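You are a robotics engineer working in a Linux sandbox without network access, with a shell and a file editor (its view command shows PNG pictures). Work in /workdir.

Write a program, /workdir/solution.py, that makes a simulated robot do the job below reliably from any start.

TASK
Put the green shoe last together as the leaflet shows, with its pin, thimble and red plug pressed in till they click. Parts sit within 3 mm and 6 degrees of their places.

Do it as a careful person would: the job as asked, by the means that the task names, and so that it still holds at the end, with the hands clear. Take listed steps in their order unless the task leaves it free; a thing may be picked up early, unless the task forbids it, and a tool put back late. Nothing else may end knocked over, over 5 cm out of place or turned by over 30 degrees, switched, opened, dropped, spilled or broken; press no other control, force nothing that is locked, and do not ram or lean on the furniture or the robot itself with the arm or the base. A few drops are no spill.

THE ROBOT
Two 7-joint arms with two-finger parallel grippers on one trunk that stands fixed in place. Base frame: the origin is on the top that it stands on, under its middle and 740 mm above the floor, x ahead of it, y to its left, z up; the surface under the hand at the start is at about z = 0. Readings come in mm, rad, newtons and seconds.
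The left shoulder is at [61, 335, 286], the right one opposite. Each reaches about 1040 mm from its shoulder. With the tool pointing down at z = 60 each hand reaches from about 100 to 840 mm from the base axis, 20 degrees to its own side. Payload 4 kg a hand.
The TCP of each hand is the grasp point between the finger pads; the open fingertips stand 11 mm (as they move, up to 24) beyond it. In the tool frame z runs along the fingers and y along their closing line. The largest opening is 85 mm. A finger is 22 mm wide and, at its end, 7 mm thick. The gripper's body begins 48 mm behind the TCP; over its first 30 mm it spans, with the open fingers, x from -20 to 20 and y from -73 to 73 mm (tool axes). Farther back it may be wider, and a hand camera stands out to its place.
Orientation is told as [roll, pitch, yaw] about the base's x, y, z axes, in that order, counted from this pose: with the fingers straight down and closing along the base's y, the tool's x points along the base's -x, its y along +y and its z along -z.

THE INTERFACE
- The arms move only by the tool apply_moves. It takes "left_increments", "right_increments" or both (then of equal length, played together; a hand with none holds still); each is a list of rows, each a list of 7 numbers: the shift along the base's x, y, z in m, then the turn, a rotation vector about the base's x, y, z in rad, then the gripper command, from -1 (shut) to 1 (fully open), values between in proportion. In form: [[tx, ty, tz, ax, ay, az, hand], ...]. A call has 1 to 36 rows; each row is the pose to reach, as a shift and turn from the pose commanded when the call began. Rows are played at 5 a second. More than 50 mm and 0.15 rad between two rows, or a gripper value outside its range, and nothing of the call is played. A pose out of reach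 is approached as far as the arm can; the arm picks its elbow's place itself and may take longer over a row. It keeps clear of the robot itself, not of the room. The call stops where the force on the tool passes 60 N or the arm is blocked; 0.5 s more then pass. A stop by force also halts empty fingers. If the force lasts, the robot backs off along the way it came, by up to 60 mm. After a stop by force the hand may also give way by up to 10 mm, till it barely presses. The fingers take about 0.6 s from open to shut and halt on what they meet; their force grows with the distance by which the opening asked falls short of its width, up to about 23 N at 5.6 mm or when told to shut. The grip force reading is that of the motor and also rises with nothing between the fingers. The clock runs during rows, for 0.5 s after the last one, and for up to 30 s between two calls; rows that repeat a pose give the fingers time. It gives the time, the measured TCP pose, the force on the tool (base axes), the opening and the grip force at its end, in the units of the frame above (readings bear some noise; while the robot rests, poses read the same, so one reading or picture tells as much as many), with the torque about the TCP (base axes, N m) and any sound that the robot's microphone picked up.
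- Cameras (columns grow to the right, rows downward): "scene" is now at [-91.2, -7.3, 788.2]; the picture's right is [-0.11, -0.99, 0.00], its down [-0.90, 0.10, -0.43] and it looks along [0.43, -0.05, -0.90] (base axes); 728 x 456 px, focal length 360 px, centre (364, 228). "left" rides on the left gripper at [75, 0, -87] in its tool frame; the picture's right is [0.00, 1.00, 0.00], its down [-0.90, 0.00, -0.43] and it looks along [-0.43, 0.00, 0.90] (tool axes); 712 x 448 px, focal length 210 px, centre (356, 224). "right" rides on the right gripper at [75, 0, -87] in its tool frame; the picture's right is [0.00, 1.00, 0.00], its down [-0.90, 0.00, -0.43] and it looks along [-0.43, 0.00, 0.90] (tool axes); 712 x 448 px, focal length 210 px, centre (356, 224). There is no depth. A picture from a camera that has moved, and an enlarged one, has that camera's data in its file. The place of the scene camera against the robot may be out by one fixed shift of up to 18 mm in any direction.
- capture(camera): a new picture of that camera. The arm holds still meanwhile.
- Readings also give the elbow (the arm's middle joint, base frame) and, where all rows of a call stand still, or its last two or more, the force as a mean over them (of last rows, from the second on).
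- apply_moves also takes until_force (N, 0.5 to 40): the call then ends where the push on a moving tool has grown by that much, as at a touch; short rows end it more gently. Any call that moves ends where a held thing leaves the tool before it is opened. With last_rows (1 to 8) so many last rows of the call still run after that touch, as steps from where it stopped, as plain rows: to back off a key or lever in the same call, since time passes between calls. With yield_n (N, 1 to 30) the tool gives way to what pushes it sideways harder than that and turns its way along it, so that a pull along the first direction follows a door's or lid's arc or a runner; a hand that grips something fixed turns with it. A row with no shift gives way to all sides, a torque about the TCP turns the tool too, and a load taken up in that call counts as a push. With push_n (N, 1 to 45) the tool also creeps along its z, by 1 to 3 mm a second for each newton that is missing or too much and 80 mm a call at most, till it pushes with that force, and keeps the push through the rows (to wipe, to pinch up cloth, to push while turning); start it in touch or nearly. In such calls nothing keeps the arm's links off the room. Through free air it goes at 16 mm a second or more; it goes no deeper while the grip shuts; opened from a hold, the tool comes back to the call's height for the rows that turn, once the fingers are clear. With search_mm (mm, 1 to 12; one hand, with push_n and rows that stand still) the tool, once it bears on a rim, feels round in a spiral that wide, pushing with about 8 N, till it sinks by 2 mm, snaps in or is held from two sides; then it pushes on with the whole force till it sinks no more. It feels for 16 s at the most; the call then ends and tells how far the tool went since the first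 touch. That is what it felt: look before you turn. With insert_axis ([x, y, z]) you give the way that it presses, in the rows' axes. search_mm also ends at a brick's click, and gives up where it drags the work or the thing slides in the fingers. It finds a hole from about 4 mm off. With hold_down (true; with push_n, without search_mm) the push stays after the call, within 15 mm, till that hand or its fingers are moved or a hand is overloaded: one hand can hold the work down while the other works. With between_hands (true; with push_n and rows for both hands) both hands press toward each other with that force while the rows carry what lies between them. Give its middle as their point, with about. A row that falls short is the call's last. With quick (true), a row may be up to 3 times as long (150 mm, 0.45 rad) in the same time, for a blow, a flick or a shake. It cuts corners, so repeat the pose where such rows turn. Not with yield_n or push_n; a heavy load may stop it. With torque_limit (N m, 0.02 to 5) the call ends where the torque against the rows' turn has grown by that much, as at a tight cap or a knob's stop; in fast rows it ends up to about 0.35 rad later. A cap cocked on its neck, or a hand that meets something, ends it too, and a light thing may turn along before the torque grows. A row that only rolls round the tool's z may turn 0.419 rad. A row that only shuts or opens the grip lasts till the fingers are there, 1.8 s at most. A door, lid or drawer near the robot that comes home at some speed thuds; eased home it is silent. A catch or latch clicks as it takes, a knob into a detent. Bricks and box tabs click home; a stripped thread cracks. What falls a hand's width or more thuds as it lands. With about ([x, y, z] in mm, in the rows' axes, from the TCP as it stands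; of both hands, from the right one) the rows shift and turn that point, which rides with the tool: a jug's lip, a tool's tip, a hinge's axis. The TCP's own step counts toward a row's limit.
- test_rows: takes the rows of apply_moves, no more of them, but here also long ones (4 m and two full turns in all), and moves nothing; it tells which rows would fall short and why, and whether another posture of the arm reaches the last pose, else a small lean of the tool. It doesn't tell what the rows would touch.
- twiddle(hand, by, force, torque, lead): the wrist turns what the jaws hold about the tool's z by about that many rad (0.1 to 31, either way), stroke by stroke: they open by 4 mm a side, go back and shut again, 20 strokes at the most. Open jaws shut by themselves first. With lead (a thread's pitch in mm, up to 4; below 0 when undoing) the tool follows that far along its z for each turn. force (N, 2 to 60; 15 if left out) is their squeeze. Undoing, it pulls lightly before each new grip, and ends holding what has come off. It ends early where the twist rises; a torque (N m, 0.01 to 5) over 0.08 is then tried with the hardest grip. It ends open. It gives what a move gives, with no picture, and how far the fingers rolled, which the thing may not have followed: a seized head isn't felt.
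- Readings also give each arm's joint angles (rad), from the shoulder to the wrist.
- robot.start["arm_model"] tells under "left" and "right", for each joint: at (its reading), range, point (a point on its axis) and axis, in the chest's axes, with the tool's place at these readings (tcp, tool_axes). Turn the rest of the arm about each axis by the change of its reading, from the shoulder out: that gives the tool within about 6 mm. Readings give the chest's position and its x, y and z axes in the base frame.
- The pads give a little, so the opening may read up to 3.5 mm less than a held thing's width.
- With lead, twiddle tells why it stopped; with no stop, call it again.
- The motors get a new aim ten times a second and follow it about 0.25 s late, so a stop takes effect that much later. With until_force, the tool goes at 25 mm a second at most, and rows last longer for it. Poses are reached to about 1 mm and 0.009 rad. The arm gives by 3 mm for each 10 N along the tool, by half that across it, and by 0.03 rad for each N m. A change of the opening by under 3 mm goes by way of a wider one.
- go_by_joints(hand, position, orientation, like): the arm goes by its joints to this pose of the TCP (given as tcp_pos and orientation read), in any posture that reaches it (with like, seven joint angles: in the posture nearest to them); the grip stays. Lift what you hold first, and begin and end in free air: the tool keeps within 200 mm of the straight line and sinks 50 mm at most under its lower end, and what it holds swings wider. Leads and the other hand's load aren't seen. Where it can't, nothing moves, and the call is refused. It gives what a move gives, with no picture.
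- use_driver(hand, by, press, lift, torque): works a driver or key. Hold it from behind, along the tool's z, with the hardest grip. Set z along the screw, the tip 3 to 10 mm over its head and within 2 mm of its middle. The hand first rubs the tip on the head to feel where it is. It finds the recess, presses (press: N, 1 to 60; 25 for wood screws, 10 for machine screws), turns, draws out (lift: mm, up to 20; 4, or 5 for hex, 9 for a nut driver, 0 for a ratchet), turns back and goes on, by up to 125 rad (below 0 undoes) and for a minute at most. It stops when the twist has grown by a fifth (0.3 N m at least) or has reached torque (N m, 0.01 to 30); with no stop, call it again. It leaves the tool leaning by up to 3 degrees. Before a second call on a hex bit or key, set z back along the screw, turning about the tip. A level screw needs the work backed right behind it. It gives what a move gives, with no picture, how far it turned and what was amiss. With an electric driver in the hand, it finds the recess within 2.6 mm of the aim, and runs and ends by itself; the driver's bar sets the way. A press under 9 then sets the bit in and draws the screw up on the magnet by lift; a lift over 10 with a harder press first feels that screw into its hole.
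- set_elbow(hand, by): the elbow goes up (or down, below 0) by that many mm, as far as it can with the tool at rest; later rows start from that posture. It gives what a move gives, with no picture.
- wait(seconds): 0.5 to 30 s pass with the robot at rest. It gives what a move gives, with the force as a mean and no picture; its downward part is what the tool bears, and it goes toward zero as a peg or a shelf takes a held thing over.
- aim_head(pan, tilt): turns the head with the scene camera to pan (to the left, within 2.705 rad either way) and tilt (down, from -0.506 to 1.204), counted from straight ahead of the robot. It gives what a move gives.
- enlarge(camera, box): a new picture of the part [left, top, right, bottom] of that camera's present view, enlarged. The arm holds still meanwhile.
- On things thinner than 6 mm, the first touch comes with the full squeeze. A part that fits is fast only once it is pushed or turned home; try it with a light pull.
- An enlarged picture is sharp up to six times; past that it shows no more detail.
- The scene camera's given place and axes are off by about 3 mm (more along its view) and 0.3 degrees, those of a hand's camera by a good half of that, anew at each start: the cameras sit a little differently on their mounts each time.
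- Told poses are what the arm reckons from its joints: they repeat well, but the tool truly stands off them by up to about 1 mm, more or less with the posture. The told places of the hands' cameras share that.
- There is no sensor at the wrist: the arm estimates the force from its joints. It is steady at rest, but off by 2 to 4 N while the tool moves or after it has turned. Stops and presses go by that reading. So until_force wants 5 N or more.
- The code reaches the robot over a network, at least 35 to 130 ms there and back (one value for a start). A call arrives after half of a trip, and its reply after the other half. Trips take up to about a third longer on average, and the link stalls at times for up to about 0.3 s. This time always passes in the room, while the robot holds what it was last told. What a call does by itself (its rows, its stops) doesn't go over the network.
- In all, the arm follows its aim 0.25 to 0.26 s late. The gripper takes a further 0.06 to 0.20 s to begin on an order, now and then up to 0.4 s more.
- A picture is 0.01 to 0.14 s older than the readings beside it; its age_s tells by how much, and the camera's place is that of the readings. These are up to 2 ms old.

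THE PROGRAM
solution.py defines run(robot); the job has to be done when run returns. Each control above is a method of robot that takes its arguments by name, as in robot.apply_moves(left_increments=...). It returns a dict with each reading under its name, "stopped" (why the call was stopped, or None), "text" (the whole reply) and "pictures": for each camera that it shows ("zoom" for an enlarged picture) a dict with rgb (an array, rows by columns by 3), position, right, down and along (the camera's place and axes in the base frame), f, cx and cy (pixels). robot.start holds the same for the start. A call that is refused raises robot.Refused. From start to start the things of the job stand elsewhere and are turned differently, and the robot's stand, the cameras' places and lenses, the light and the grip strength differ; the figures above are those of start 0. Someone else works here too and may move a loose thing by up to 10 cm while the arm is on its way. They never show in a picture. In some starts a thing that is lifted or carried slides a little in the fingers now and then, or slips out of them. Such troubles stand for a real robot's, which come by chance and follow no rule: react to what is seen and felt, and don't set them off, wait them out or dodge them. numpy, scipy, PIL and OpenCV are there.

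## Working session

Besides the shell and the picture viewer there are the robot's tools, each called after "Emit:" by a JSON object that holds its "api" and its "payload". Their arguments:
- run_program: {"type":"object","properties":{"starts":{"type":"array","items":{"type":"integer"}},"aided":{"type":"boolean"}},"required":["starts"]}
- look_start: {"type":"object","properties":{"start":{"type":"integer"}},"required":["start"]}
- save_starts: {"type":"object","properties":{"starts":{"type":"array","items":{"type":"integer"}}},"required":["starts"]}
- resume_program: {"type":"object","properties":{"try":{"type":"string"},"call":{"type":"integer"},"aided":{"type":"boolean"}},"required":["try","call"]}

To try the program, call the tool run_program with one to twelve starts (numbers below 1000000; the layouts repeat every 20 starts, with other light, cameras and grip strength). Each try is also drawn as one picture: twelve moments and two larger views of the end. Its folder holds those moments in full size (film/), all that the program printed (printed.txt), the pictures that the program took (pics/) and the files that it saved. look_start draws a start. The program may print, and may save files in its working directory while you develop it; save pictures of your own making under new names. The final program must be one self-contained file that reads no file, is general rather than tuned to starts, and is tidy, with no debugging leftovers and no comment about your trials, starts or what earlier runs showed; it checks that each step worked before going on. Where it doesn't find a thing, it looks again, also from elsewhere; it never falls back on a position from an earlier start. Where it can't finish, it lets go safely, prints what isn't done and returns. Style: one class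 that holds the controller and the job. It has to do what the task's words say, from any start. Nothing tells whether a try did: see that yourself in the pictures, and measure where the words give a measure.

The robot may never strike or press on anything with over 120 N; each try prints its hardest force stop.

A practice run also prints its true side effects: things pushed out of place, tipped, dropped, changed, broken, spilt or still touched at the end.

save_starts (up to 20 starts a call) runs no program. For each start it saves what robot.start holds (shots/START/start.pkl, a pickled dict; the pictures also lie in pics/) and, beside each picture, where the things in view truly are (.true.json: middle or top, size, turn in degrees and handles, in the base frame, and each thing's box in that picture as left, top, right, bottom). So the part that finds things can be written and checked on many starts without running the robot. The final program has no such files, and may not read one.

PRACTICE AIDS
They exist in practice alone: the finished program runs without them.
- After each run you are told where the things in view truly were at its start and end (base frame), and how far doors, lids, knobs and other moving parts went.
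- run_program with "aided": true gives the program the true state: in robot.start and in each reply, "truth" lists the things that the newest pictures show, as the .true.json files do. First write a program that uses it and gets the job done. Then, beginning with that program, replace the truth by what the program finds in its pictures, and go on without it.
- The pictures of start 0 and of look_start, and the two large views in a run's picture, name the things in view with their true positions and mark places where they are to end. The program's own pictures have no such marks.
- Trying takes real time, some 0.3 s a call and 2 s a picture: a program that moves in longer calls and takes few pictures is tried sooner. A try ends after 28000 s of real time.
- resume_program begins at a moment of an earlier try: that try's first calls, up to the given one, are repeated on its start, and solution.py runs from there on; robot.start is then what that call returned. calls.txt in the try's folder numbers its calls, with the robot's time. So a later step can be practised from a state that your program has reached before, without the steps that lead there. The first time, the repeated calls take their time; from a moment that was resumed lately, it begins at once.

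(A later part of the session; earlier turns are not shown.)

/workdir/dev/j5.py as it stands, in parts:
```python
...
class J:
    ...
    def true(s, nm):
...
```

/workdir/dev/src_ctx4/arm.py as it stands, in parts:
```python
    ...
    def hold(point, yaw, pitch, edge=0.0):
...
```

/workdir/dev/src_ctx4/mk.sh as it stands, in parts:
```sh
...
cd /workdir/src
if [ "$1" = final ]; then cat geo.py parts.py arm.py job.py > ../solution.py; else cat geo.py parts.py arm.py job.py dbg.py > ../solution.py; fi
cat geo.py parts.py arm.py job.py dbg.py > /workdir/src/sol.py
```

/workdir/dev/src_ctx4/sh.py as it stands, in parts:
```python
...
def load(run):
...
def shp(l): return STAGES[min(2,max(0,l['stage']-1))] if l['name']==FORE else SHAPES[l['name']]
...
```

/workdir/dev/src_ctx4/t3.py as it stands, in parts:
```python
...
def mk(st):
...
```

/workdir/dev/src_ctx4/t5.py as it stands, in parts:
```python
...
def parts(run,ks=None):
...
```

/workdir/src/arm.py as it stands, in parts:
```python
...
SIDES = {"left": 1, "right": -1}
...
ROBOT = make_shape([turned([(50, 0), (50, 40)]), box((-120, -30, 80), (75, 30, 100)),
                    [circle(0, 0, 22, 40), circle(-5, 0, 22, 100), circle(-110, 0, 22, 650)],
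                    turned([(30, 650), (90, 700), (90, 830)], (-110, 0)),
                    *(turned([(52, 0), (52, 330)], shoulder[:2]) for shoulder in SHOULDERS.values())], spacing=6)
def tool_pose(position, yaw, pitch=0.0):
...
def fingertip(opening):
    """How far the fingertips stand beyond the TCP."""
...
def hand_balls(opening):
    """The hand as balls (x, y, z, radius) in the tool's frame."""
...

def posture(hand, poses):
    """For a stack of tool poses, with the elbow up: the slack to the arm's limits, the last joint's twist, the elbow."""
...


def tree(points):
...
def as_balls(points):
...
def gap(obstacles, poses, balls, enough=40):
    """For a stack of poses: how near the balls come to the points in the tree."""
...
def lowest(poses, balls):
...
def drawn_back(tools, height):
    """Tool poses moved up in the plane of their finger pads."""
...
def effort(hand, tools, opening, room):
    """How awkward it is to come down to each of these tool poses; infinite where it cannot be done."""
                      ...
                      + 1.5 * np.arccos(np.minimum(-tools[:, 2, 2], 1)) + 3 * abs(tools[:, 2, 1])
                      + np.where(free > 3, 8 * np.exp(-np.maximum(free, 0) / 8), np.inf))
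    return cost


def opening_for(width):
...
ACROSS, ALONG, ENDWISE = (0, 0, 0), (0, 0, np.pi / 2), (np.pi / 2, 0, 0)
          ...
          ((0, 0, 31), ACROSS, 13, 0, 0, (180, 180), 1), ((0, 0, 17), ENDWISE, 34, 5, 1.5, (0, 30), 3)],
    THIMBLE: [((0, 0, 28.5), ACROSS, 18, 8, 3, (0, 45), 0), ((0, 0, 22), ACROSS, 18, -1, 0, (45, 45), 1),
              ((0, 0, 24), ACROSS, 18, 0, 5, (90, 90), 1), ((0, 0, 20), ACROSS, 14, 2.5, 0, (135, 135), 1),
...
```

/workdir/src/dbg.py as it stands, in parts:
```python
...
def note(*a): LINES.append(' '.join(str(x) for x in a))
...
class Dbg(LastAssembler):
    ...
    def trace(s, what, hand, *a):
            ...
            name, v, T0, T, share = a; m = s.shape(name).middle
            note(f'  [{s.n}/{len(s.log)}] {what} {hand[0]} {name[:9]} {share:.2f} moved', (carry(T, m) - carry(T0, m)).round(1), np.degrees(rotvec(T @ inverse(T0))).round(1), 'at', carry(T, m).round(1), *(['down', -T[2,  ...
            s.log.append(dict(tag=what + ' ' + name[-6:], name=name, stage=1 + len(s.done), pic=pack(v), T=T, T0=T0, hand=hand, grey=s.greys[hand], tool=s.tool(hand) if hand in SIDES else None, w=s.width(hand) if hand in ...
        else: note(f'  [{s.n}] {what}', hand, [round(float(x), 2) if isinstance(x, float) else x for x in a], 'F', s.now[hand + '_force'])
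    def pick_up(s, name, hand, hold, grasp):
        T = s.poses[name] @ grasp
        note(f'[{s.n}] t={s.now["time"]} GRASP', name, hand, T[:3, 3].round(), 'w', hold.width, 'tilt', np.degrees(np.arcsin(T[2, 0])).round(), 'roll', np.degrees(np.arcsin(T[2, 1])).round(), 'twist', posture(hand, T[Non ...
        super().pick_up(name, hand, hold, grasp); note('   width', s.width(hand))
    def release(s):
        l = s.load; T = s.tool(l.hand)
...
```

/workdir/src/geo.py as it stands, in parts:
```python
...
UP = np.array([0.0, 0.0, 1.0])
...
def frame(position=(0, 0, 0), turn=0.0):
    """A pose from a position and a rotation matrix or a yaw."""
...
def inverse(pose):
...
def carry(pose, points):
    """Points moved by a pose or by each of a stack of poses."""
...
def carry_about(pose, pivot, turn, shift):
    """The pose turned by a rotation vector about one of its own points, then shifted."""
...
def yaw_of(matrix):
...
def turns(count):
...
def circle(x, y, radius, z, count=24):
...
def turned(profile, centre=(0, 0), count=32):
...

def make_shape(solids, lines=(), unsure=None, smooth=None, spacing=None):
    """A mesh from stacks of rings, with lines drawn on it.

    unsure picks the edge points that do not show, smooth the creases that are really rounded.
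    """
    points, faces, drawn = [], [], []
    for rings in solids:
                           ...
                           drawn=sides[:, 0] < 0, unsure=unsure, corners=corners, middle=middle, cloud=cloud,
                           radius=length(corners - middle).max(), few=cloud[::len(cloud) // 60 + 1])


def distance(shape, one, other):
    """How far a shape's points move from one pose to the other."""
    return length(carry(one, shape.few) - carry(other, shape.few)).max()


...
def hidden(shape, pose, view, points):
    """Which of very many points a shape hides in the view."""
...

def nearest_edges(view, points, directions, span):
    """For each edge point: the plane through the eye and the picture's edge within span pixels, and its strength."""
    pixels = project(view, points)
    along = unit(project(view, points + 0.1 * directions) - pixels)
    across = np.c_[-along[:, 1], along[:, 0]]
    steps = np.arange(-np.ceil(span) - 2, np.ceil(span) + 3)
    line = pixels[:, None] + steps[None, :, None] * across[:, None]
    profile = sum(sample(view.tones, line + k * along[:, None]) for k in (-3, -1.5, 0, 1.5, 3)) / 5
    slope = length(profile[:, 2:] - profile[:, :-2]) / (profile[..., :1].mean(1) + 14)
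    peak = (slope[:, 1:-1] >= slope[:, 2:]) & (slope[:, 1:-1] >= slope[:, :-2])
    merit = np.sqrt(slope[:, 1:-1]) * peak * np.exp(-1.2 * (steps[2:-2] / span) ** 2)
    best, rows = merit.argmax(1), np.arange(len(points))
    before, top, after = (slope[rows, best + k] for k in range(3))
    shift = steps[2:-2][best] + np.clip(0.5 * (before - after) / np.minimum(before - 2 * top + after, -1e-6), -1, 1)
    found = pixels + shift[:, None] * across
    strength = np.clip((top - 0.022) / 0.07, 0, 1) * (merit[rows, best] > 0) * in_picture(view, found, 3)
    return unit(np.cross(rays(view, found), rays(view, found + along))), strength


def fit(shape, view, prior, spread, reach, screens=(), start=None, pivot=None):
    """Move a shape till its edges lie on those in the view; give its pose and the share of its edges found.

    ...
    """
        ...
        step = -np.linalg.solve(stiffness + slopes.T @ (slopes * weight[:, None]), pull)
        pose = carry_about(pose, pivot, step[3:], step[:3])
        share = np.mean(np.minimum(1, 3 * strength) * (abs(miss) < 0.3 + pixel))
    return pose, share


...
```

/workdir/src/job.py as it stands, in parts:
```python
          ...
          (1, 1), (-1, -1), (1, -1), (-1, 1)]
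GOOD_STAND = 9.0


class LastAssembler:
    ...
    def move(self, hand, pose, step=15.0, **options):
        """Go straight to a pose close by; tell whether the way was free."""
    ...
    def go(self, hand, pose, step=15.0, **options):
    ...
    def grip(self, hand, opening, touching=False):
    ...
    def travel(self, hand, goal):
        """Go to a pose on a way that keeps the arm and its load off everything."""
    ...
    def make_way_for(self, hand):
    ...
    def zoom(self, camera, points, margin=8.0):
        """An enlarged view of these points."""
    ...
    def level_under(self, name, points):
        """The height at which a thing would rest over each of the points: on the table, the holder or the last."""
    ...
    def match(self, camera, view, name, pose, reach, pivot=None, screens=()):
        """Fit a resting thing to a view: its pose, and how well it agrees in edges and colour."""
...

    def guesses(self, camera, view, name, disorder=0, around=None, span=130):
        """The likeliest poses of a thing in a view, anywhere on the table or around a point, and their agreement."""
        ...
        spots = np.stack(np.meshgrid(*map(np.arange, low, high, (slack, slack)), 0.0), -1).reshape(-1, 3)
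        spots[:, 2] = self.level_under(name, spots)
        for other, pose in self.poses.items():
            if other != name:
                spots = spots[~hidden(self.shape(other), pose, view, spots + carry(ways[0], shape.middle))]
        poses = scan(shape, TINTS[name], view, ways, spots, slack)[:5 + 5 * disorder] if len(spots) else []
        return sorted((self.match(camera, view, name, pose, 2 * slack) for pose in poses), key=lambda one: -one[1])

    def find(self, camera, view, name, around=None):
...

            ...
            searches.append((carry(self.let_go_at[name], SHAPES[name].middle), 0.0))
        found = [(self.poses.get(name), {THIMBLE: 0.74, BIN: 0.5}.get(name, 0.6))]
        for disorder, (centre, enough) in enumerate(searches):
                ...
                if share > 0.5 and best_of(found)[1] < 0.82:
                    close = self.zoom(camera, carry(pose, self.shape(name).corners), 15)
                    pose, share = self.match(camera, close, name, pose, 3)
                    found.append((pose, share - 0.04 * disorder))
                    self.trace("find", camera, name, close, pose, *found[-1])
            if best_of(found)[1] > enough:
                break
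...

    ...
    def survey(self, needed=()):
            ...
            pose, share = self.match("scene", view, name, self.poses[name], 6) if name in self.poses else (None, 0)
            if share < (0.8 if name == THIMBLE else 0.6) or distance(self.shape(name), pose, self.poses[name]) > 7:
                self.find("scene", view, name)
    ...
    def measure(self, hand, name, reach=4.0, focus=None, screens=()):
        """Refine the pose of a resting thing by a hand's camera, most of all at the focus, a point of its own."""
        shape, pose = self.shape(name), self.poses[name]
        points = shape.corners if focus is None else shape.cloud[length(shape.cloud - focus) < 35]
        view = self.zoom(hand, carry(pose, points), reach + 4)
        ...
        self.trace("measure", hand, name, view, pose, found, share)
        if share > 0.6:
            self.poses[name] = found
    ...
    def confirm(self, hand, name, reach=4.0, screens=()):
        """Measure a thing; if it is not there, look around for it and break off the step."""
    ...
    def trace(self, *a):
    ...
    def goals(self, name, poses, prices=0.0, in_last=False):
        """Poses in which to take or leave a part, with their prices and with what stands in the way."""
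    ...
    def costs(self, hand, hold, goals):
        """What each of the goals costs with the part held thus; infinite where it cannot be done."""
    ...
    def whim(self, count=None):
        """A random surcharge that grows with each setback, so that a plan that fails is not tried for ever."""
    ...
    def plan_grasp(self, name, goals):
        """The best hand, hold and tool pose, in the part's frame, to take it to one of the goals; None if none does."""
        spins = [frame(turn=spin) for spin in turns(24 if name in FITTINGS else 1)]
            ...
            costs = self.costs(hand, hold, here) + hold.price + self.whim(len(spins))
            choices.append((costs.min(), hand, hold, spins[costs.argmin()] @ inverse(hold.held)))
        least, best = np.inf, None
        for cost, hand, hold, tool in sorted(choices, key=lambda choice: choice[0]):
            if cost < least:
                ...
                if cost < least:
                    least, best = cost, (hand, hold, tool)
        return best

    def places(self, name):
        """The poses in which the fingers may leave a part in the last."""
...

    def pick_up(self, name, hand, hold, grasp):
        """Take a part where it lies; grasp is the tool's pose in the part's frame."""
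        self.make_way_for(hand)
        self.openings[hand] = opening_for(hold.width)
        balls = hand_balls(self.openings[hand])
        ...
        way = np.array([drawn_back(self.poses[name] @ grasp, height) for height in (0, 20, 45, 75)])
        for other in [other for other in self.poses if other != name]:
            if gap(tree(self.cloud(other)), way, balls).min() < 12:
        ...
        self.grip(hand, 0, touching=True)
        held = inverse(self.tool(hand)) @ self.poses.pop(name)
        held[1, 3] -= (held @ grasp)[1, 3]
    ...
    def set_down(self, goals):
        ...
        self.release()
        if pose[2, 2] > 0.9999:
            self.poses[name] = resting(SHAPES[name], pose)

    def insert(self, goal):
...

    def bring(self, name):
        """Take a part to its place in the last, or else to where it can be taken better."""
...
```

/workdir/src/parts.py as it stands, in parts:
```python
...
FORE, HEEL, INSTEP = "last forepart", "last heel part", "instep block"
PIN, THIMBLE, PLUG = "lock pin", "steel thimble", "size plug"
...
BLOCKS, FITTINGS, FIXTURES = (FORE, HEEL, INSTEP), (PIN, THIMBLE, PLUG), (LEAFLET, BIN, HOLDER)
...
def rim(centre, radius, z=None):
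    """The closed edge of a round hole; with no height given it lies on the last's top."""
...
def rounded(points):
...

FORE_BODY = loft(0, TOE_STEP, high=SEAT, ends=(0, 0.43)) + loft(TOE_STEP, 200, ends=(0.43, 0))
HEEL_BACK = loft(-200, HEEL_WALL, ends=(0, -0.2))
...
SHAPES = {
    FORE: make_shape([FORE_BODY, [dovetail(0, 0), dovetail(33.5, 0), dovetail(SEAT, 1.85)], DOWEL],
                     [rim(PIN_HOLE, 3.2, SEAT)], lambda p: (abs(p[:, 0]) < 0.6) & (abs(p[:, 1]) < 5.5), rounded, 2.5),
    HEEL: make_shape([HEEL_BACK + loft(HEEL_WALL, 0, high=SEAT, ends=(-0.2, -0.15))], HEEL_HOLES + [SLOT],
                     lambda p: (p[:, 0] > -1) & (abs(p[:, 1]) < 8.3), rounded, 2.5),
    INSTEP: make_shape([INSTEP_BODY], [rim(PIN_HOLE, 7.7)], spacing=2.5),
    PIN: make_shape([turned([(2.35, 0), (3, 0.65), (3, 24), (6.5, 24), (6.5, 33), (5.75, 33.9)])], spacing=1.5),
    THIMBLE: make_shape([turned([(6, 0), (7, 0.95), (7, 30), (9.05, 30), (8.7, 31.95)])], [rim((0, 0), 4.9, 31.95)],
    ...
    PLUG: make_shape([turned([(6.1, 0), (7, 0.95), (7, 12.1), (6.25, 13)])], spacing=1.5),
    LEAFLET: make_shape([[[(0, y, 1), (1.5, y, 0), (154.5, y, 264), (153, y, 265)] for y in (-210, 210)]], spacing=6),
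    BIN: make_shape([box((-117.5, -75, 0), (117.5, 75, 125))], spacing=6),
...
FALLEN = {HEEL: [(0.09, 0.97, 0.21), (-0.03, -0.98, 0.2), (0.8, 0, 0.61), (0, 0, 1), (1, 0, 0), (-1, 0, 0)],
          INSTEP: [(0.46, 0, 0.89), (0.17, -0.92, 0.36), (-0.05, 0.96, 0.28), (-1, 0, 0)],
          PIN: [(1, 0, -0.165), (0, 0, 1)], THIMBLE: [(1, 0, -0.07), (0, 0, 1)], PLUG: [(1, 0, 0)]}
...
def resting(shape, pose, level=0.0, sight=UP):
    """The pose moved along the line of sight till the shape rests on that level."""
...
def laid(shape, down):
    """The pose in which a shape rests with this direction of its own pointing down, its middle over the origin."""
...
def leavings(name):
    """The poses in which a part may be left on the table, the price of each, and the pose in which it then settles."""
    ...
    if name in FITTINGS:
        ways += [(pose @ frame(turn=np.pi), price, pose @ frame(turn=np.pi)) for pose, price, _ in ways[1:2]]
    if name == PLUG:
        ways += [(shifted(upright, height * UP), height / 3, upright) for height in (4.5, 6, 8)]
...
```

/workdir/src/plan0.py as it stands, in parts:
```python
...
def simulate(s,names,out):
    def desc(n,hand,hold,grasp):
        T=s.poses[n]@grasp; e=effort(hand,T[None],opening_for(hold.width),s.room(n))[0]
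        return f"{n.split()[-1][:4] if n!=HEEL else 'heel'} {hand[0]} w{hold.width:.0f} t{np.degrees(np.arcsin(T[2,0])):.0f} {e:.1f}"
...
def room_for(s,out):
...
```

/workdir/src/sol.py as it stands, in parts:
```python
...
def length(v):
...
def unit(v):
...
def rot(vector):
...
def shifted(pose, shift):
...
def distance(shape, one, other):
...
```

View /tmp/s.png

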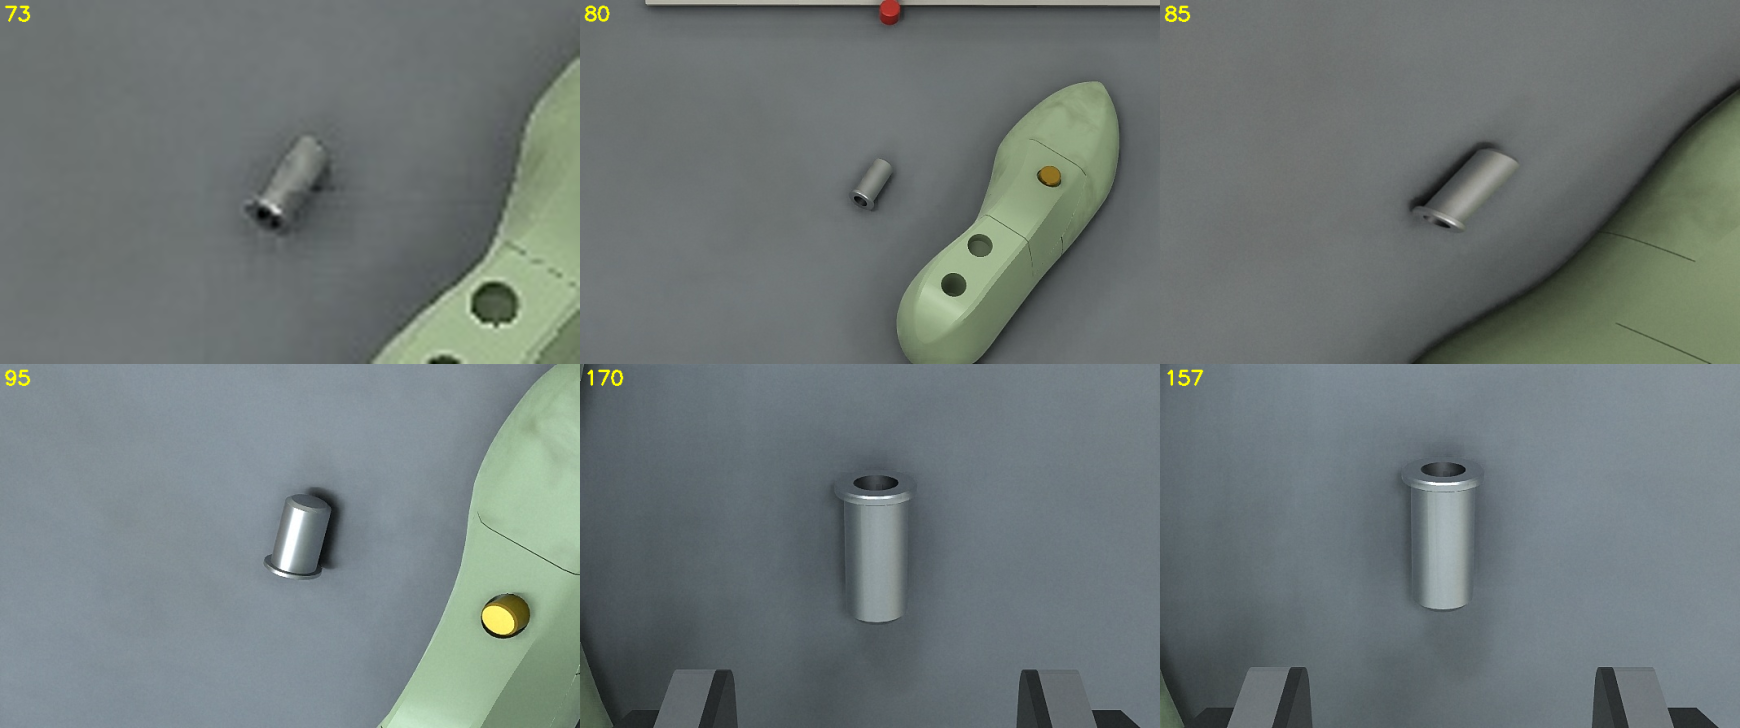

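```bash
cd /workdir/src; cat > t8.py <<'EOF'
from t3 import *
from sh import load,shp
import sol,glob
old=sol.nearest_edges
def make_new(D,K):
  def new(view, points, directions, span):
    pixels = project(view, points)
    along = unit(project(view, points + 0.1 * directions) - pixels)
    across = np.c_[-along[:, 1], along[:, 0]]
    steps = np.arange(-np.ceil(span) - D-1, np.ceil(span) + D+2)
    line = pixels[:, None] + steps[None, :, None] * across[:, None]
    profile = sum(sample(view.tones, line + k * along[:, None]) for k in (-3, -1.5, 0, 1.5, 3)) / 5
    slope = length(profile[:, 2:] - profile[:, :-2]) / (profile[..., :1].mean(1) + 14)
    n=slope.shape[1]
    before,top,after=(slope[:,D+k:n-D+k] for k in (-1,0,1))
    sharp=np.maximum(top-K*np.minimum(slope[:,:n-2*D],slope[:,2*D:]),0)*(top>=before)*(top>=after)
    st=steps[D+1:-D-1]
    merit=np.sqrt(sharp)*np.exp(-1.2*(st/span)**2)
    best=np.arange(len(points)),merit.argmax(1)
    shift = st[best[1]] + np.clip(0.5 * (before - after) / np.minimum(before - 2 * top + after, -1e-6), -1, 1)[best]
    found = pixels + shift[:, None] * across
    strength = np.clip((sharp[best] - 0.018) / 0.06, 0, 1) * in_picture(view, found, 3)
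    return unit(np.cross(rays(view, found), rays(view, found + along))), strength
  return new
items=[]
for d in sorted(glob.glob('../runs/016_*')):
    for l in load(d.split('/')[-1]):
        if l['tag'].startswith('measure') and l['name'] not in (LEAFLET,BIN): items.append(l)
rng=np.random.default_rng(0); by={}
for l in items: by.setdefault(l['name']+('' if l['T'][2,2]>.9 else ' lying'),[]).append(l)
variants={'old':old,'3,1':make_new(3,1.0),'4,1':make_new(4,1.0),'2,1':make_new(2,1.0)}
for key,ls in by.items():
    ls=[ls[k] for k in rng.permutation(len(ls))[:10]]; res={k:[] for k in variants}
    for l in ls:
        d=dict(l['pic']); d['rgb']=cv2.imdecode(d['jpg'],1); v=make_view(d); S=shp(l)
        scr=[(finger_shape(l['w']),l['tool'])]
        offs=[np.r_[rng.normal(size=2)*2.5,0] for _ in range(5)]
        sp=lambda r:(r,r,S.radius/25,1e-4,1e-4,r/S.radius if l['name'] in BLOCKS or 'lying' in key else 1e-4)
        sol.nearest_edges=variants['3,1']
        ref,sh=best_of(fit(S,v,shifted(l['T'],(a,b,0)),sp(3),3,scr) for a,b in product((-2,0,2),repeat=2))
        if sh<0.65: continue
        for k,f in variants.items():
            sol.nearest_edges=f
            r0=fit(S,v,ref,sp(3),2,scr)
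            for o in offs:
                p,sh=fit(S,v,shifted(ref,o),sp(8),8,scr); e=distance(S,p,ref); res[k].append((e<1.2,r0[1],distance(S,r0[0],ref),sh if e>2 else np.nan))
    print(key,len(res['old']),'|'.join(f" {k}: conv {np.mean(r,0)[0]:.2f} sh {np.mean(r,0)[1]:.2f} d {np.mean(r,0)[2]:.2f} bad {np.nanmax(np.r_[np.array(r)[:,3],0]):.2f}" for k,r in res.items() if r),flush=True)
EOF
time python3 t8.py
```

```text
last forepart 35  old: conv 1.00 sh 0.84 d 0.14 bad 0.00| 3,1: conv 1.00 sh 0.83 d 0.14 bad 0.00| 4,1: conv 1.00 sh 0.84 d 0.14 bad 0.00| 2,1: conv 1.00 sh 0.82 d 0.14 bad 0.00
last heel part 45  old: conv 0.93 sh 0.92 d 0.02 bad 0.39| 3,1: conv 0.98 sh 0.90 d 0.02 bad 0.21| 4,1: conv 0.98 sh 0.90 d 0.02 bad 0.22| 2,1: conv 0.98 sh 0.88 d 0.03 bad 0.16
instep block 50  old: conv 0.96 sh 0.90 d 0.06 bad 0.27| 3,1: conv 0.94 sh 0.89 d 0.06 bad 0.33| 4,1: conv 0.94 sh 0.89 d 0.06 bad 0.34| 2,1: conv 0.96 sh 0.87 d 0.06 bad 0.21
lock pin 50  old: conv 0.96 sh 0.95 d 0.18 bad 0.34| 3,1: conv 0.98 sh 0.94 d 0.18 bad 0.09| 4,1: conv 0.98 sh 0.94 d 0.18 bad 0.10| 2,1: conv 0.98 sh 0.92 d 0.17 bad 0.10
steel thimble 40  old: conv 0.88 sh 0.88 d 0.23 bad 0.39| 3,1: conv 0.88 sh 0.86 d 0.23 bad 0.37| 4,1: conv 0.88 sh 0.86 d 0.24 bad 0.36| 2,1: conv 0.88 sh 0.85 d 0.23 bad 0.33
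steel thimble lying 25  old: conv 0.60 sh 0.86 d 0.51 bad 0.47| 3,1: conv 0.72 sh 0.84 d 0.49 bad 0.40| 4,1: conv 0.68 sh 0.84 d 0.51 bad 0.52| 2,1: conv 0.88 sh 0.82 d 0.46 bad 0.34
size plug 50  old: conv 1.00 sh 0.95 d 0.11 bad 0.00| 3,1: conv 1.00 sh 0.94 d 0.11 bad 0.00| 4,1: conv 1.00 sh 0.94 d 0.11 bad 0.00| 2,1: conv 1.00 sh 0.93 d 0.11 bad 0.00
real	1m5.274s
user	1m9.429s
sys	0m0.120s
```

```bash
cd /workdir/src; sed -i 's/def make_new(D,K):/def make_new(D,K,A=0.018,B=0.06):/; s/(sharp\[best\] - 0.018) \/ 0.06/(sharp[best] - A) \/ B/; s/^variants=.*/variants={"3,1":make_new(3,1.0),"a":make_new(2,1.0,0.012,0.04),"b":make_new(2,1.0,0.008,0.03),"c":make_new(2,0.9,0.012,0.04)}/' t8.py; time python3 t8.py
```

```text
Traceback (most recent call last):
  File "/workdir/src/t8.py", line 47, in <module>
    print(key,len(res['old']),'|'.join(f" {k}: conv {np.mean(r,0)[0]:.2f} sh {np.mean(r,0)[1]:.2f} d {np.mean(r,0)[2]:.2f} bad {np.nanmax(np.r_[np.array(r)[:,3],0]):.2f}" for k,r in res.items() if r),flush=True)
                  ~~~^^^^^^^
KeyError: 'old'

real	0m8.065s
user	0m12.844s
sys	0m0.128s
```

```bash
cd /workdir/src; sed -i "s/len(res\['old'\])/len(res['a'])/" t8.py; time python3 t8.py
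```

```text
last forepart 35  3,1: conv 1.00 sh 0.83 d 0.14 bad 0.00| a: conv 1.00 sh 0.85 d 0.14 bad 0.00| b: conv 1.00 sh 0.87 d 0.13 bad 0.00| c: conv 1.00 sh 0.85 d 0.14 bad 0.00
last heel part 45  3,1: conv 0.98 sh 0.90 d 0.02 bad 0.21| a: conv 0.96 sh 0.92 d 0.02 bad 0.54| b: conv 0.96 sh 0.94 d 0.02 bad 0.52| c: conv 0.96 sh 0.92 d 0.02 bad 0.55
instep block 50  3,1: conv 0.94 sh 0.89 d 0.06 bad 0.33| a: conv 0.96 sh 0.90 d 0.06 bad 0.28| b: conv 0.94 sh 0.91 d 0.06 bad 0.40| c: conv 0.94 sh 0.90 d 0.06 bad 0.38
lock pin 50  3,1: conv 0.98 sh 0.94 d 0.18 bad 0.09| a: conv 0.98 sh 0.94 d 0.18 bad 0.13| b: conv 0.98 sh 0.95 d 0.18 bad 0.17| c: conv 0.98 sh 0.95 d 0.18 bad 0.13
steel thimble 40  3,1: conv 0.88 sh 0.86 d 0.23 bad 0.37| a: conv 0.88 sh 0.88 d 0.24 bad 0.40| b: conv 0.90 sh 0.90 d 0.24 bad 0.48| c: conv 0.88 sh 0.89 d 0.24 bad 0.42
steel thimble lying 25  3,1: conv 0.72 sh 0.84 d 0.49 bad 0.40| a: conv 0.68 sh 0.88 d 0.50 bad 0.42| b: conv 0.68 sh 0.92 d 0.53 bad 0.65| c: conv 0.68 sh 0.89 d 0.51 bad 0.60
size plug 50  3,1: conv 1.00 sh 0.94 d 0.11 bad 0.00| a: conv 1.00 sh 0.94 d 0.11 bad 0.00| b: conv 1.00 sh 0.95 d 0.11 bad 0.00| c: conv 1.00 sh 0.94 d 0.11 bad 0.00
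real	1m9.889s
user	1m14.111s
sys	0m0.143s
```

```bash
cd /workdir/src; python3 - <<'EOF'
import re
def sub(f,a,b,n=1):
    s=open(f).read(); assert s.count(a)>=1,(f,a); assert n!=1 or s.count(a)==1,(f,a,s.count(a)); open(f,'w').write(s.replace(a,b))
# geo
s=open('geo.py').read()
a=s.index('def nearest_edges'); b=s.index('def fit(')
s=s[:a]+'''def nearest_edges(view, points, directions, span):
    """For each edge point: the plane through the eye and a crisp edge within span pixels, and that edge's strength."""
    pixels = project(view, points)
    along = unit(project(view, points + 0.1 * directions) - pixels)
    across = np.c_[-along[:, 1], along[:, 0]]
    steps = np.arange(-np.ceil(span) - 3, np.ceil(span) + 4)
    line = pixels[:, None] + steps[None, :, None] * across[:, None]
    profile = sum(sample(view.tones, line + k * along[:, None]) for k in (-3, -1.5, 0, 1.5, 3)) / 5
    slope = length(profile[:, 2:] - profile[:, :-2]) / (profile[..., :1].mean(1) + 14)
    steps, before, top, after = steps[3:-3], slope[:, 1:-3], slope[:, 2:-2], slope[:, 3:-1]
    crisp = np.maximum(top - np.minimum(slope[:, :-4], slope[:, 4:]), 0) * (top >= np.maximum(before, after))
    best = np.arange(len(points)), (np.sqrt(crisp) * np.exp(-1.2 * (steps / span) ** 2)).argmax(1)
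    shift = steps + np.clip(0.5 * (before - after) / np.minimum(before - 2 * top + after, -1e-6), -1, 1)
    found = pixels + shift[best][:, None] * across
    strength = np.clip((crisp[best] - 0.013) / 0.045, 0, 1) * in_picture(view, found, 3)
    return unit(np.cross(rays(view, found), rays(view, found + along))), strength


'''+s[b:]
open('geo.py','w').write(s)
sub('geo.py','''        pose = carry_about(pose, pivot, step[3:], step[:3])
''','''        pose = carry_about(pose, pivot, step[3:], step[:3])
        if shape.round:
            pose = pose @ frame(turn=-yaw_of(inverse(prior) @ pose))
''')
sub('geo.py','''radius=length(corners - middle).max(), few=cloud[::len(cloud) // 60 + 1])''','''radius=length(corners - middle).max(), few=cloud[::len(cloud) // 60 + 1],
                           round=np.ptp(length(np.asarray(solids[0], float)[..., :2]), axis=1).max() < 1e-6 < len(solids[0][0]) - 4)''')
EOF
grep -n "round=" geo.py
```

```text
144:                           round=np.ptp(length(np.asarray(solids[0], float)[..., :2]), axis=1).max() < 1e-6 < len(solids[0][0]) - 4)
```

```bash
cd /workdir/src; cat > ed.py <<'EOF'
def sub(f,a,b,n=1):
    s=open(f).read(); assert s.count(a)>=1,(f,a); assert n!=1 or s.count(a)==1,(f,a,s.count(a)); open(f,'w').write(s.replace(a,b))
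def swap(f,start,end,new):
    s=open(f).read(); a=s.index(start); b=s.index(end,a+1); open(f,'w').write(s[:a]+new+s[b:])
EOF
python3 - <<'EOF'
from ed import *
swap('geo.py',''',
                           round=np.ptp''','''


def distance''',''', symmetric=symmetric)''')
sub('geo.py','smooth=None, spacing=None):','smooth=None, spacing=None, symmetric=False):')
sub('geo.py','''    unsure picks the edge points that do not show, smooth the creases that are really rounded.
''','''    unsure picks the edge points that do not show, smooth the creases that are really rounded.
    A symmetric shape looks the same however it is spun about its z.
''')
sub('geo.py','if shape.round:','if shape.symmetric:')
swap('parts.py','''    PIN: make_shape([turned''','''    LEAFLET: make_shape''','''    PIN: fitting([(2.35, 0), (3, 0.65), (3, 24), (6.5, 24), (6.5, 33), (5.75, 33.9)]),
    THIMBLE: fitting([(6, 0), (7, 0.95), (7, 30), (9.05, 30), (8.7, 31.95)], rim((0, 0), 4.9, 31.95)),
    PLUG: fitting([(6.1, 0), (7, 0.95), (7, 12.1), (6.25, 13)]),
''')
sub('parts.py','''FORE_BODY = loft''','''def fitting(profile, *lines):
    return make_shape([turned(profile)], lines, spacing=1.5, symmetric=True)


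FORE_BODY = loft''')
sub('parts.py','''        ways += [(pose @ frame(turn=np.pi), price, pose @ frame(turn=np.pi)) for pose, price, _ in ways[1:2]]
''','''        ways += [(pose, 3.0, pose) for pose in ways[1][0] @ [frame(turn=spin) for spin in turns(4)[1:]]]
''')
sub('arm.py','''((0, 0, 22), ACROSS, 18, -1, 0, (45, 45), 1)''','''((0, 0, 31), ACROSS, 18, -5.8, 5.5, (45, 45), 1)''')
sub('arm.py','''def posture(hand''','''SIGHT = np.array([(75 * k, 0, 20 - 107 * k, 7) for k in np.arange(0.2, 0.8, 0.08)])


def posture(hand''')
sub('arm.py','''                      + np.where(free > 3''','''                      + 4 * (gap(room, tools, SIGHT, 1) < 0) + np.where(free > 3''')
# job
sub('job.py','''        spots[:, 2] = self.level_under(name, spots)
        for other, pose in self.poses.items():
            if other != name:
                spots = spots[~hidden(self.shape(other), pose, view, spots + carry(ways[0], shape.middle))]
''','''        spots = spots[(length(spots) > 55) & (length(spots) < (900 if name in FIXTURES else 780))]
        spots[:, 2] = self.level_under(name, spots)
        for other in [(ROBOT, frame()), *((self.shape(other), pose) for other, pose in self.poses.items() if other != name)]:
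            spots = spots[~hidden(*other, view, spots + carry(ways[0], shape.middle))]
''')
sub('job.py','''    def guesses(self''','''    def examine(self, camera, name, pose, reach, focus=None, screens=()):
        """Match a thing in a new enlarged picture, most of all at the focus, a point of its own."""
        shape = self.shape(name)
        points = shape.corners if focus is None else shape.cloud[length(shape.cloud - focus) < 35]
        view = self.zoom(camera, carry(pose, points), reach + 6)
        fits = [self.match(camera, view, name, pose, reach, focus, screens)]
        for shift in NUDGES:
            if name in FITTINGS and best_of(fits)[1] < 0.85:
                fits.append(self.match(camera, view, name, shifted(pose, shift), 2, focus, screens))
        self.trace("measure", camera, name, view, pose, *best_of(fits))
        return best_of(fits)

    def guesses(self''')
sub('job.py','''                    close = self.zoom(camera, carry(pose, self.shape(name).corners), 15)
                    pose, share = self.match(camera, close, name, pose, 3)
                    found.append((pose, share - 0.04 * disorder))
                    self.trace("find", camera, name, close, pose, *found[-1])
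''','''                    pose, share = self.examine(camera, name, pose, 3)
                    found.append((pose, share - 0.04 * disorder))
''')
swap('job.py','''        shape, pose = self.shape(name), self.poses[name]
        points = shape.corners if focus''','''        if share > 0.6:''','''        found, share = self.examine(hand, name, self.poses[name], reach, focus, screens)
''')
sub('job.py','''"""Refine the pose of a resting thing by a hand's camera, most of all at the focus, a point of its own."""''','''"""Refine the pose of a resting thing by a hand's camera; tell whether it is there."""''')
sub('job.py','''GOOD_STAND = 9.0
''','''# The shifts from which a fit is tried anew when a small part's edges are not all found.
NUDGES = np.vstack([np.zeros(3), circle(0, 0, 2, 0, 6), circle(0, 0, 4, 0, 10)])
GOOD_STAND = 9.0
''')
sub('job.py','{THIMBLE: 0.74, BIN: 0.5}.get(name, 0.6)','{THIMBLE: 0.74, BIN: 0.45}.get(name, 0.6)')
sub('job.py','share < (0.8 if name == THIMBLE else 0.6) or distance(self.shape(name), pose, self.poses[name]) > 7:','share < {THIMBLE: 0.8, BIN: 0.4}.get(name, 0.6) or distance(self.shape(name), pose, self.poses[name]) > 7:')
sub('job.py','''"""The best hand, hold and tool pose, in the part's frame, to take it to one of the goals; None if none does."""''','''"""The best hand and hold to take a part to one of the goals, and the part's pose, spun to suit; or None."""''')
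sub('job.py','''hand, hold, spins[costs.argmin()] @ inverse(hold.held)))''','''hand, hold, here.poses[costs.argmin()]))''')
sub('job.py','''for cost, hand, hold, tool in sorted''','''for cost, hand, hold, pose in sorted''')
sub('job.py','''least, best = cost, (hand, hold, tool)''','''least, best = cost, (hand, hold, pose)''')
sub('job.py','''    def pick_up(self, name, hand, hold, grasp):
        """Take a part where it lies; grasp is the tool's pose in the part's frame."""
        self.make_way_for(hand)
''','''    def pick_up(self, name, hand, hold, pose):
        """Take a part where it lies."""
        self.poses[name], grasp = pose, inverse(hold.held)
        self.make_way_for(hand)
''')
sub('job.py','''for other in [other for other in self.poses if other != name]:''','''for other in self.poses.keys() - {name, LEAFLET, BIN}:''')
sub('job.py','''        if pose[2, 2] > 0.9999:
            self.poses[name] = resting(SHAPES[name], pose)
''','''        self.poses[name] = resting(SHAPES[name], pose)
''')
sub('dbg.py','''    def pick_up(s, name, hand, hold, grasp):
        T = s.poses[name] @ grasp''','''    def pick_up(s, name, hand, hold, pose):
        T = pose @ inverse(hold.held)''')
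sub('dbg.py','super().pick_up(name, hand, hold, grasp)','super().pick_up(name, hand, hold, pose)')
sub('dbg.py',"""*(['down', -T[2, :3].round(2)] if what == 'find' else []))""","""*(['down', -T[2, :3].round(2)] if what == 'measure' and T[2, 2] < .999 else []))""")
sub('plan0.py','def desc(n,hand,hold,grasp):\n        T=s.poses[n]@grasp;','def desc(n,hand,hold,pose):\n        T=pose@inverse(hold.held);')
EOF
./mk.sh; cat > mc.py <<'EOF'
from plan0 import *
# fittings lying or standing against the leaflet, the bin or the last
rng=np.random.default_rng(int(sys.argv[1])); tally={}
for trial in range(int(sys.argv[2])):
    st=int(rng.integers(20)); s=mk(st); out=[]
    if BIN not in s.poses or LEAFLET not in s.poses: continue
    room_for(s,out)
    n=FITTINGS[rng.integers(3)]; s.done=[HEEL,INSTEP]+list(FITTINGS[:FITTINGS.index(n)])
    for d in s.done: s.poses.pop(d,None)
    s.poses.pop(n,None)
    S=SHAPES[n]; k=rng.integers(len(FALLEN[n])+3); down=([-UP]+FALLEN[n]+[FALLEN[n][0]]*2)[k]
    ob=[LEAFLET,BIN,FORE,FORE][rng.integers(4)]
    a=carry(s.poses[FORE],(-50,0,0))+np.r_[rng.normal(size=2)*90,0]; cl=s.cloud(ob); cl=cl[cl[:,2]<30]; b=cl[rng.integers(len(cl))]*(1,1,0)
    room=s.room(); yaw=rng.uniform(0,2*np.pi); last=None
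    for f in np.linspace(0,1,400):
        p=frame(a+f*(b-a),yaw)@laid(S,down)
        if gap(room,p[None],as_balls(S.cloud[::5]))[0]<(2.5 if ob!=FORE else 1.5): break
        last=p
    if last is None: continue
    s.poses[n]=last; out=[]
    t=time.time(); plan=s.plan_grasp(n,s.places(n)); how='direct'
    if not plan: plan=s.plan_grasp(n,s.goals(n,[frame((250,0,0),y)@w[0] for y in turns(12) for w in leavings(n)]) if 0 else s.spots(n)); how='via' if plan else 'NONE'
    print(st,n,ob,np.round(down,1),carry(last,S.middle).round(),how,(plan[1].width,np.degrees(np.arcsin((plan[2]@inverse(plan[1].held))[2,0])).round()) if plan else '',round(time.time()-t),flush=True)
EOF
(timeout 500 python3 mc.py 1 45 > /tmp/a.txt 2>&1 & timeout 500 python3 mc.py 2 45 > /tmp/b.txt 2>&1; wait); cat /tmp/a.txt /tmp/b.txt | sed 's/np.float64//'| awk '{print}' | grep -c . ; cat /tmp/a.txt /tmp/b.txt | grep -c direct;  cat /tmp/a.txt /tmp/b.txt | grep -c via; cat /tmp/a.txt /tmp/b.txt | grep -v "direct\|via"
```

```text
58
9
8
9 steel thimble last forepart [ 1.   0.  -0.1] [212.  -8.   8.] NONE  4
9 size plug last forepart [1 0 0] [252.  98.   7.] NONE  4
2 lock pin last forepart [ 1.   0.  -0.2] [202.  48.   6.] NONE  1
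3 steel thimble last forepart [ 1.   0.  -0.1] [291. -85.   8.] NONE  2
4 size plug last forepart [-0. -0. -1.] [244. -21.   6.] NONE  4
2 steel thimble parts bin [ 1.   0.  -0.1] [317.   6.   8.] NONE  2
16 size plug last forepart [1 0 0] [287. -11.   7.] NONE  2
6 lock pin parts bin [ 1.   0.  -0.2] [197. -53.   6.] NONE  2
2 lock pin parts bin [0 0 1] [186.   6.  17.] NONE  2
13 size plug parts bin [1 0 0] [ 399. -384.    7.] NONE  5
2 steel thimble leaflet [ 1.   0.  -0.1] [262. -66.   8.] NONE  2
17 size plug last forepart [-0. -0. -1.] [180. -81.   6.] NONE  4
18 steel thimble last forepart [0 0 1] [221.  50.  16.] NONE  2
10 lock pin parts bin [ 1.   0.  -0.2] [ 507. -281.    6.] NONE  1
19 size plug leaflet [1 0 0] [417. -31.   7.] NONE  4
16 size plug leaflet [1 0 0] [ 467. -172.    7.] NONE  2
2 steel thimble last forepart [ 1.   0.  -0.1] [350.  -0.   8.] NONE  2
3 steel thimble last forepart [0 0 1] [ 260. -197.   16.] NONE  3
8 steel thimble parts bin [ 1.   0.  -0.1] [243. 156.   8.] NONE  3
4 steel thimble last forepart [ 1.   0.  -0.1] [ 207. -124.    8.] NONE  3
16 lock pin last forepart [ 1.   0.  -0.2] [287. -15.   6.] NONE  1
5 lock pin parts bin [ 1.   0.  -0.2] [143. -15.   6.] NONE  2
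12 size plug parts bin [1 0 0] [189.  35.   7.] NONE  3
13 size plug last forepart [1 0 0] [192.   1.   7.] NONE  5
11 lock pin parts bin [0 0 1] [ 545. -291.   17.] NONE  2
1 size plug parts bin [1 0 0] [213. -21.   7.] NONE  2
2 steel thimble last forepart [ 1.   0.  -0.1] [271.  28.   8.] NONE  2
3 steel thimble last forepart [-0. -0. -1.] [ 216. -114.   16.] NONE  3
16 size plug last forepart [-0. -0. -1.] [346. -83.   6.] NONE  2
5 size plug leaflet [-0. -0. -1.] [141. -35.   6.] NONE  4
16 size plug last forepart [-0. -0. -1.] [277. -64.   6.] NONE  2
2 size plug last forepart [1 0 0] [211. -22.   7.] NONE  3
15 size plug leaflet [-0. -0. -1.] [354.  41.   6.] NONE  3
13 size plug last forepart [-0. -0. -1.] [ 234. -122.    6.] NONE  6
16 size plug last forepart [-0. -0. -1.] [347. -79.   7.] NONE  3
5 steel thimble last forepart [ 1.   0.  -0.1] [132. -36.   8.] NONE  3
16 size plug parts bin [-0. -0. -1.] [ 492. -486.    6.] NONE  2
17 lock pin leaflet [-0. -0. -1.] [166. -71.  17.] NONE  2
13 size plug last forepart [1 0 0] [279. -51.   7.] NONE  5
14 steel thimble leaflet [-0. -0. -1.] [210. -72.  16.] NONE  3
8 size plug last forepart [1 0 0] [391.  -6.   7.] NONE  4
```

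```bash
cd /workdir/src; cat >> arm.py <<'EOF'


def rough_holds(cloud):
    """Pinches on a cloud of points that are only good to drag it: their tool poses, widths and prices."""
    cloud = cloud[::len(cloud) // 1500 + 1]
    low, high = cloud.min(0), cloud.max(0)
    reach, ways = length((high - low)[:2]) / 2 + 6, []
    for yaw, lean, offset, level in product(turns(24), np.radians((0, 15, -15, 30, -30)), np.linspace(-1, 1, 15),
                                            {low[2] + 2, max(low[2] + 2, high[2] - 55)}):
        tip = (*(low + high)[:2] / 2, level + 11 * abs(np.sin(lean))) + offset * reach * rot(yaw * UP)[:, 0]
        tool = tool_pose(tip, yaw, lean)
        x, y, z = carry(inverse(tool), cloud).T
        outer, inner = y[(abs(x) < 13) & (z < 1)], y[(abs(x) < 7.5) & (z < -3)]
        if len(inner) > 12 and np.ptp(outer) < 74:
            width = np.ptp(outer)
            tool = tool @ frame((0, outer.min() + width / 2, -fingertip(width)))
            ways.append((tool, 4 * np.ceil(width / 4), (width - np.ptp(inner)) / 1.5 + 2 * abs(offset)))
    return (np.array(column) for column in zip(*ways))
EOF
python3 - <<'EOF'
from ed import *
swap('job.py','''    def pick_up(self''','''        held = inverse(self.tool(hand)) @ self.poses.pop(name)''','''    def pinch(self, name, hand, grasp, width, opening):
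        """Bring the fingers round a part where it lies and shut them; grasp is the tool's pose in the part's frame."""
        self.make_way_for(hand)
        self.openings[hand] = opening

        def hover(level):
            tool = self.poses[name] @ grasp
            return drawn_back(tool, level - lowest(tool[None], hand_balls(width))[0] + 60 * max(0, -tool[2, 0]))

        top, balls = self.cloud(name)[:, 2].max(), hand_balls(opening)
        self.travel(hand, hover(max(105, top + 25)))
        self.confirm(hand, name, 10)
        way = np.array([drawn_back(self.poses[name] @ grasp, height) for height in (0, 20, 45, 75)])
        for other in [other for other in self.poses if other not in (name, LEAFLET, BIN)]:
            if gap(tree(self.cloud(other)), way, balls).min() < 12:
                self.measure(hand, other, 8)
        if gap(self.room(name), way, balls).min() < 1.5:
            raise RuntimeError(f"there is no room for the fingers at the {name}")
        self.go(hand, hover(top + 15))
        self.confirm(hand, name)
        if lowest((self.poses[name] @ grasp)[None], hand_balls(width))[0] < -1:
            raise RuntimeError(f"the {name} does not lie as it seemed to")
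        self.go(hand, hover(top + 4))
        self.go(hand, self.poses[name] @ grasp, 6, until_force=10)
        self.grip(hand, 0, touching=True)

    def drag(self, name, hand, tool, width, shift):
        """Pinch a part and slide it along the table."""
        self.pinch(name, hand, inverse(self.poses[name]) @ tool, width, width + 10)
        self.move(hand, shifted(self.aims[hand], shift), 4, touching=True, until_force=25)
        self.grip(hand, self.width(hand) + 14, touching=True)
        self.poses[name] = shifted(self.poses[name], shift)

    def pick_up(self, name, hand, hold, pose):
        """Take a part where it lies, see how it sits in the fingers and lift it."""
        self.poses[name], grasp = pose, inverse(hold.held)
        self.pinch(name, hand, grasp, hold.width, opening_for(hold.width))
''')
sub('job.py','''    def places(self, name):''','''    def plan_drag(self, name, stuck):
        """The hand, tool pose, width and shift with which to drag a part so that the stuck one gets room; or None."""
        cloud, room = self.cloud(name), self.room(name)
        tools, widths, prices = rough_holds(cloud)
        own, costs = tree(cloud), np.full((len(SIDES), len(tools)), np.inf)
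        for width in np.unique(widths):
            group = widths == width
            group[group] = gap(own, tools[group], hand_balls(width + 10), 3) > 1
            if group.any():
                costs[:, group] = [effort(hand, tools[group], width + 10, room) + prices[group] for hand in SIDES]
        body, shifts, steps = as_balls(cloud[::len(cloud) // 300 + 1]), circle(0, 0, 50, 0), np.linspace(0, 1, 6)
        gains = gap(room if name == stuck else tree(self.cloud(stuck)), np.array([frame(shift) for shift in shifts]), body, 60)
        costs += 2 * self.whim(len(tools))
        for side, k in zip(*np.unravel_index(np.argsort(costs, None)[:min(40, np.isfinite(costs).sum())], costs.shape)):
            for shift in shifts[np.argsort(-gains)[:min(8, np.sum(gains > 25))]]:
                hand, way = list(SIDES)[side], np.array([frame(step * shift) for step in steps])
                free = gap(room, way, body, 5)
                if free.min() > free[0] - 0.5 and np.isfinite(effort(hand, way @ tools[k], widths[k] + 10, room)).all():
                    return hand, tools[k], widths[k], shift
        return None

    def places(self, name):''')
sub('job.py','''    def bring(self, name):''','''    def work_free(self, name):
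        """Drag a part that cannot be taken away from what hems it in, or else its nearest neighbour away from it."""
        own = tree(self.cloud(name))
        nearest = min(self.poses.keys() - {name, *FIXTURES}, key=lambda other: own.query(self.cloud(other))[0].min())
        self.setbacks += 1
        for mover in (name, nearest) if self.setbacks % 3 else (nearest, name):
            plan = self.plan_drag(mover, name)
            if plan:
                return self.drag(mover, *plan)
        raise RuntimeError(f"neither hand can get at the {name}")

    def bring(self, name):''')
sub('job.py','''        if not plan:
            raise RuntimeError(f"neither hand can get at the {name}")
        self.pick_up(name, *plan)''','''        if not plan:
            return self.work_free(name)
        self.pick_up(name, *plan)''')
sub('dbg.py','''    def release(s):''','''    def drag(s, name, hand, T, width, shift):
        note(f'[{s.n}] t={s.now["time"]} DRAG', name, hand, T[:3, 3].round(), 'w', width, 'tilt', np.degrees(np.arcsin(T[2, 0])).round(), shift.round())
        super().drag(name, hand, T, width, shift); note('   width', s.width(hand) - 14)
    def release(s):''')
s=open('mc.py').read()
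a=s.index("    t=time.time(); plan=s.plan_grasp")
open('mc.py','w').write(s[:a]+'''    t=time.time(); how='NONE'
    near=min(s.poses.keys()-{n},key=lambda o: tree(s.cloud(o)).query(s.cloud(n))[0].min())
    for mover in (n,FORE):
        plan=s.plan_drag(mover,n)
        if plan: how='self' if mover==n else 'last'; break
    if not plan and s.plan_grasp(n,s.spots(n)): how='grasp'
    print(st,n,'|',near,np.round(down,1),carry(last,S.middle).round(),how,(float(plan[2]),float(np.degrees(np.arcsin(plan[1][2,0])).round())) if plan else '',round(time.time()-t),flush=True)
''')
EOF
./mk.sh; (timeout 500 python3 mc.py 1 45 > /tmp/a.txt 2>&1 & timeout 500 python3 mc.py 2 45 > /tmp/b.txt 2>&1; wait); for k in self "\] last" grasp NONE; do cat /tmp/a.txt /tmp/b.txt | grep -c "$k"; done; cat /tmp/a.txt /tmp/b.txt | grep -v "self"
```

```text
56
2
0
0
9 size plug | last forepart [1 0 0] [252.  98.   7.] last (52.0, -15.0) 3
5 size plug | last forepart [-0. -0. -1.] [141. -35.   6.] last (52.0, -15.0) 3
```

```bash
cd /workdir/src; cat > x4.py <<'EOF'

class Exp(Dbg):
    """Opens the fingers once on the way, for each of the VICTIMS."""
    def __init__(s, robot):
        s.rng = np.random.default_rng(int(robot.start['pictures']['scene']['rgb'].sum()) + SEED)
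        s.countdown = {n: int(s.rng.choice(WHEN)) for n in VICTIMS}
        super().__init__(robot)
    def call(s, control, **k):
        l = s.load
        if control == 'apply_moves' and l and l.name in s.countdown:
            s.countdown[l.name] -= 1
            if s.countdown[l.name] < 0:
                del s.countdown[l.name]
                rows = k[l.hand + '_increments'][:26]; j = int(s.rng.integers(len(rows)))
                rows = [list(r) for r in rows + rows[-1:] * (j + 9 - len(rows))]
                for r in rows[j:j + 3]: r[6] = min(1, 2 * (l.width + 14) / 85 - 1)
                k[l.hand + '_increments'] = rows
                note('   ## DROP', l.name, 'at', (carry(s.aims[l.hand] @ l.held, SHAPES[l.name].middle) + 1000 * np.array(rows[j][:3])).round())
        return super().call(control, **k)
    def survey(s, needed=()):
        super().survey(needed)
        for n in needed:
            t = s.truth.get(n)
            if t and n != FORE: note('   ## truth', n, t['centre'], t['size'], 'mine', carry(s.poses[n], SHAPES[n].middle).round() if n in s.poses else None)
EOF
cat > mkx.sh <<'EOF'
#!/bin/sh
# mkx.sh file "settings"
cd /workdir/src; ./mk.sh
(cat geo.py parts.py arm.py job.py dbg.py $1 | sed 's/    s = Dbg(robot); t =/    s = Exp(robot); t =/'; echo "$2") > ../solution.py
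EOF
chmod +x mkx.sh; ./mkx.sh x4.py "VICTIMS = FITTINGS; WHEN = (1, 1, 2, 2, 3, 4); SEED = 0"; python3 -c "
import json; print(json.load(open('../shots/0/pics/000_scene.true.json'))['things'][0])"
```

```text
{'name': 'last forepart', 'centre': [231.0, -85.0, 23.0], 'size': [136.0, 75.0, 45.0], 'yaw': 24.0, 'tilt': 0, 'foot_top_z': [0.0, 45.0], 'box': [365, 220, 412, 270]}
```

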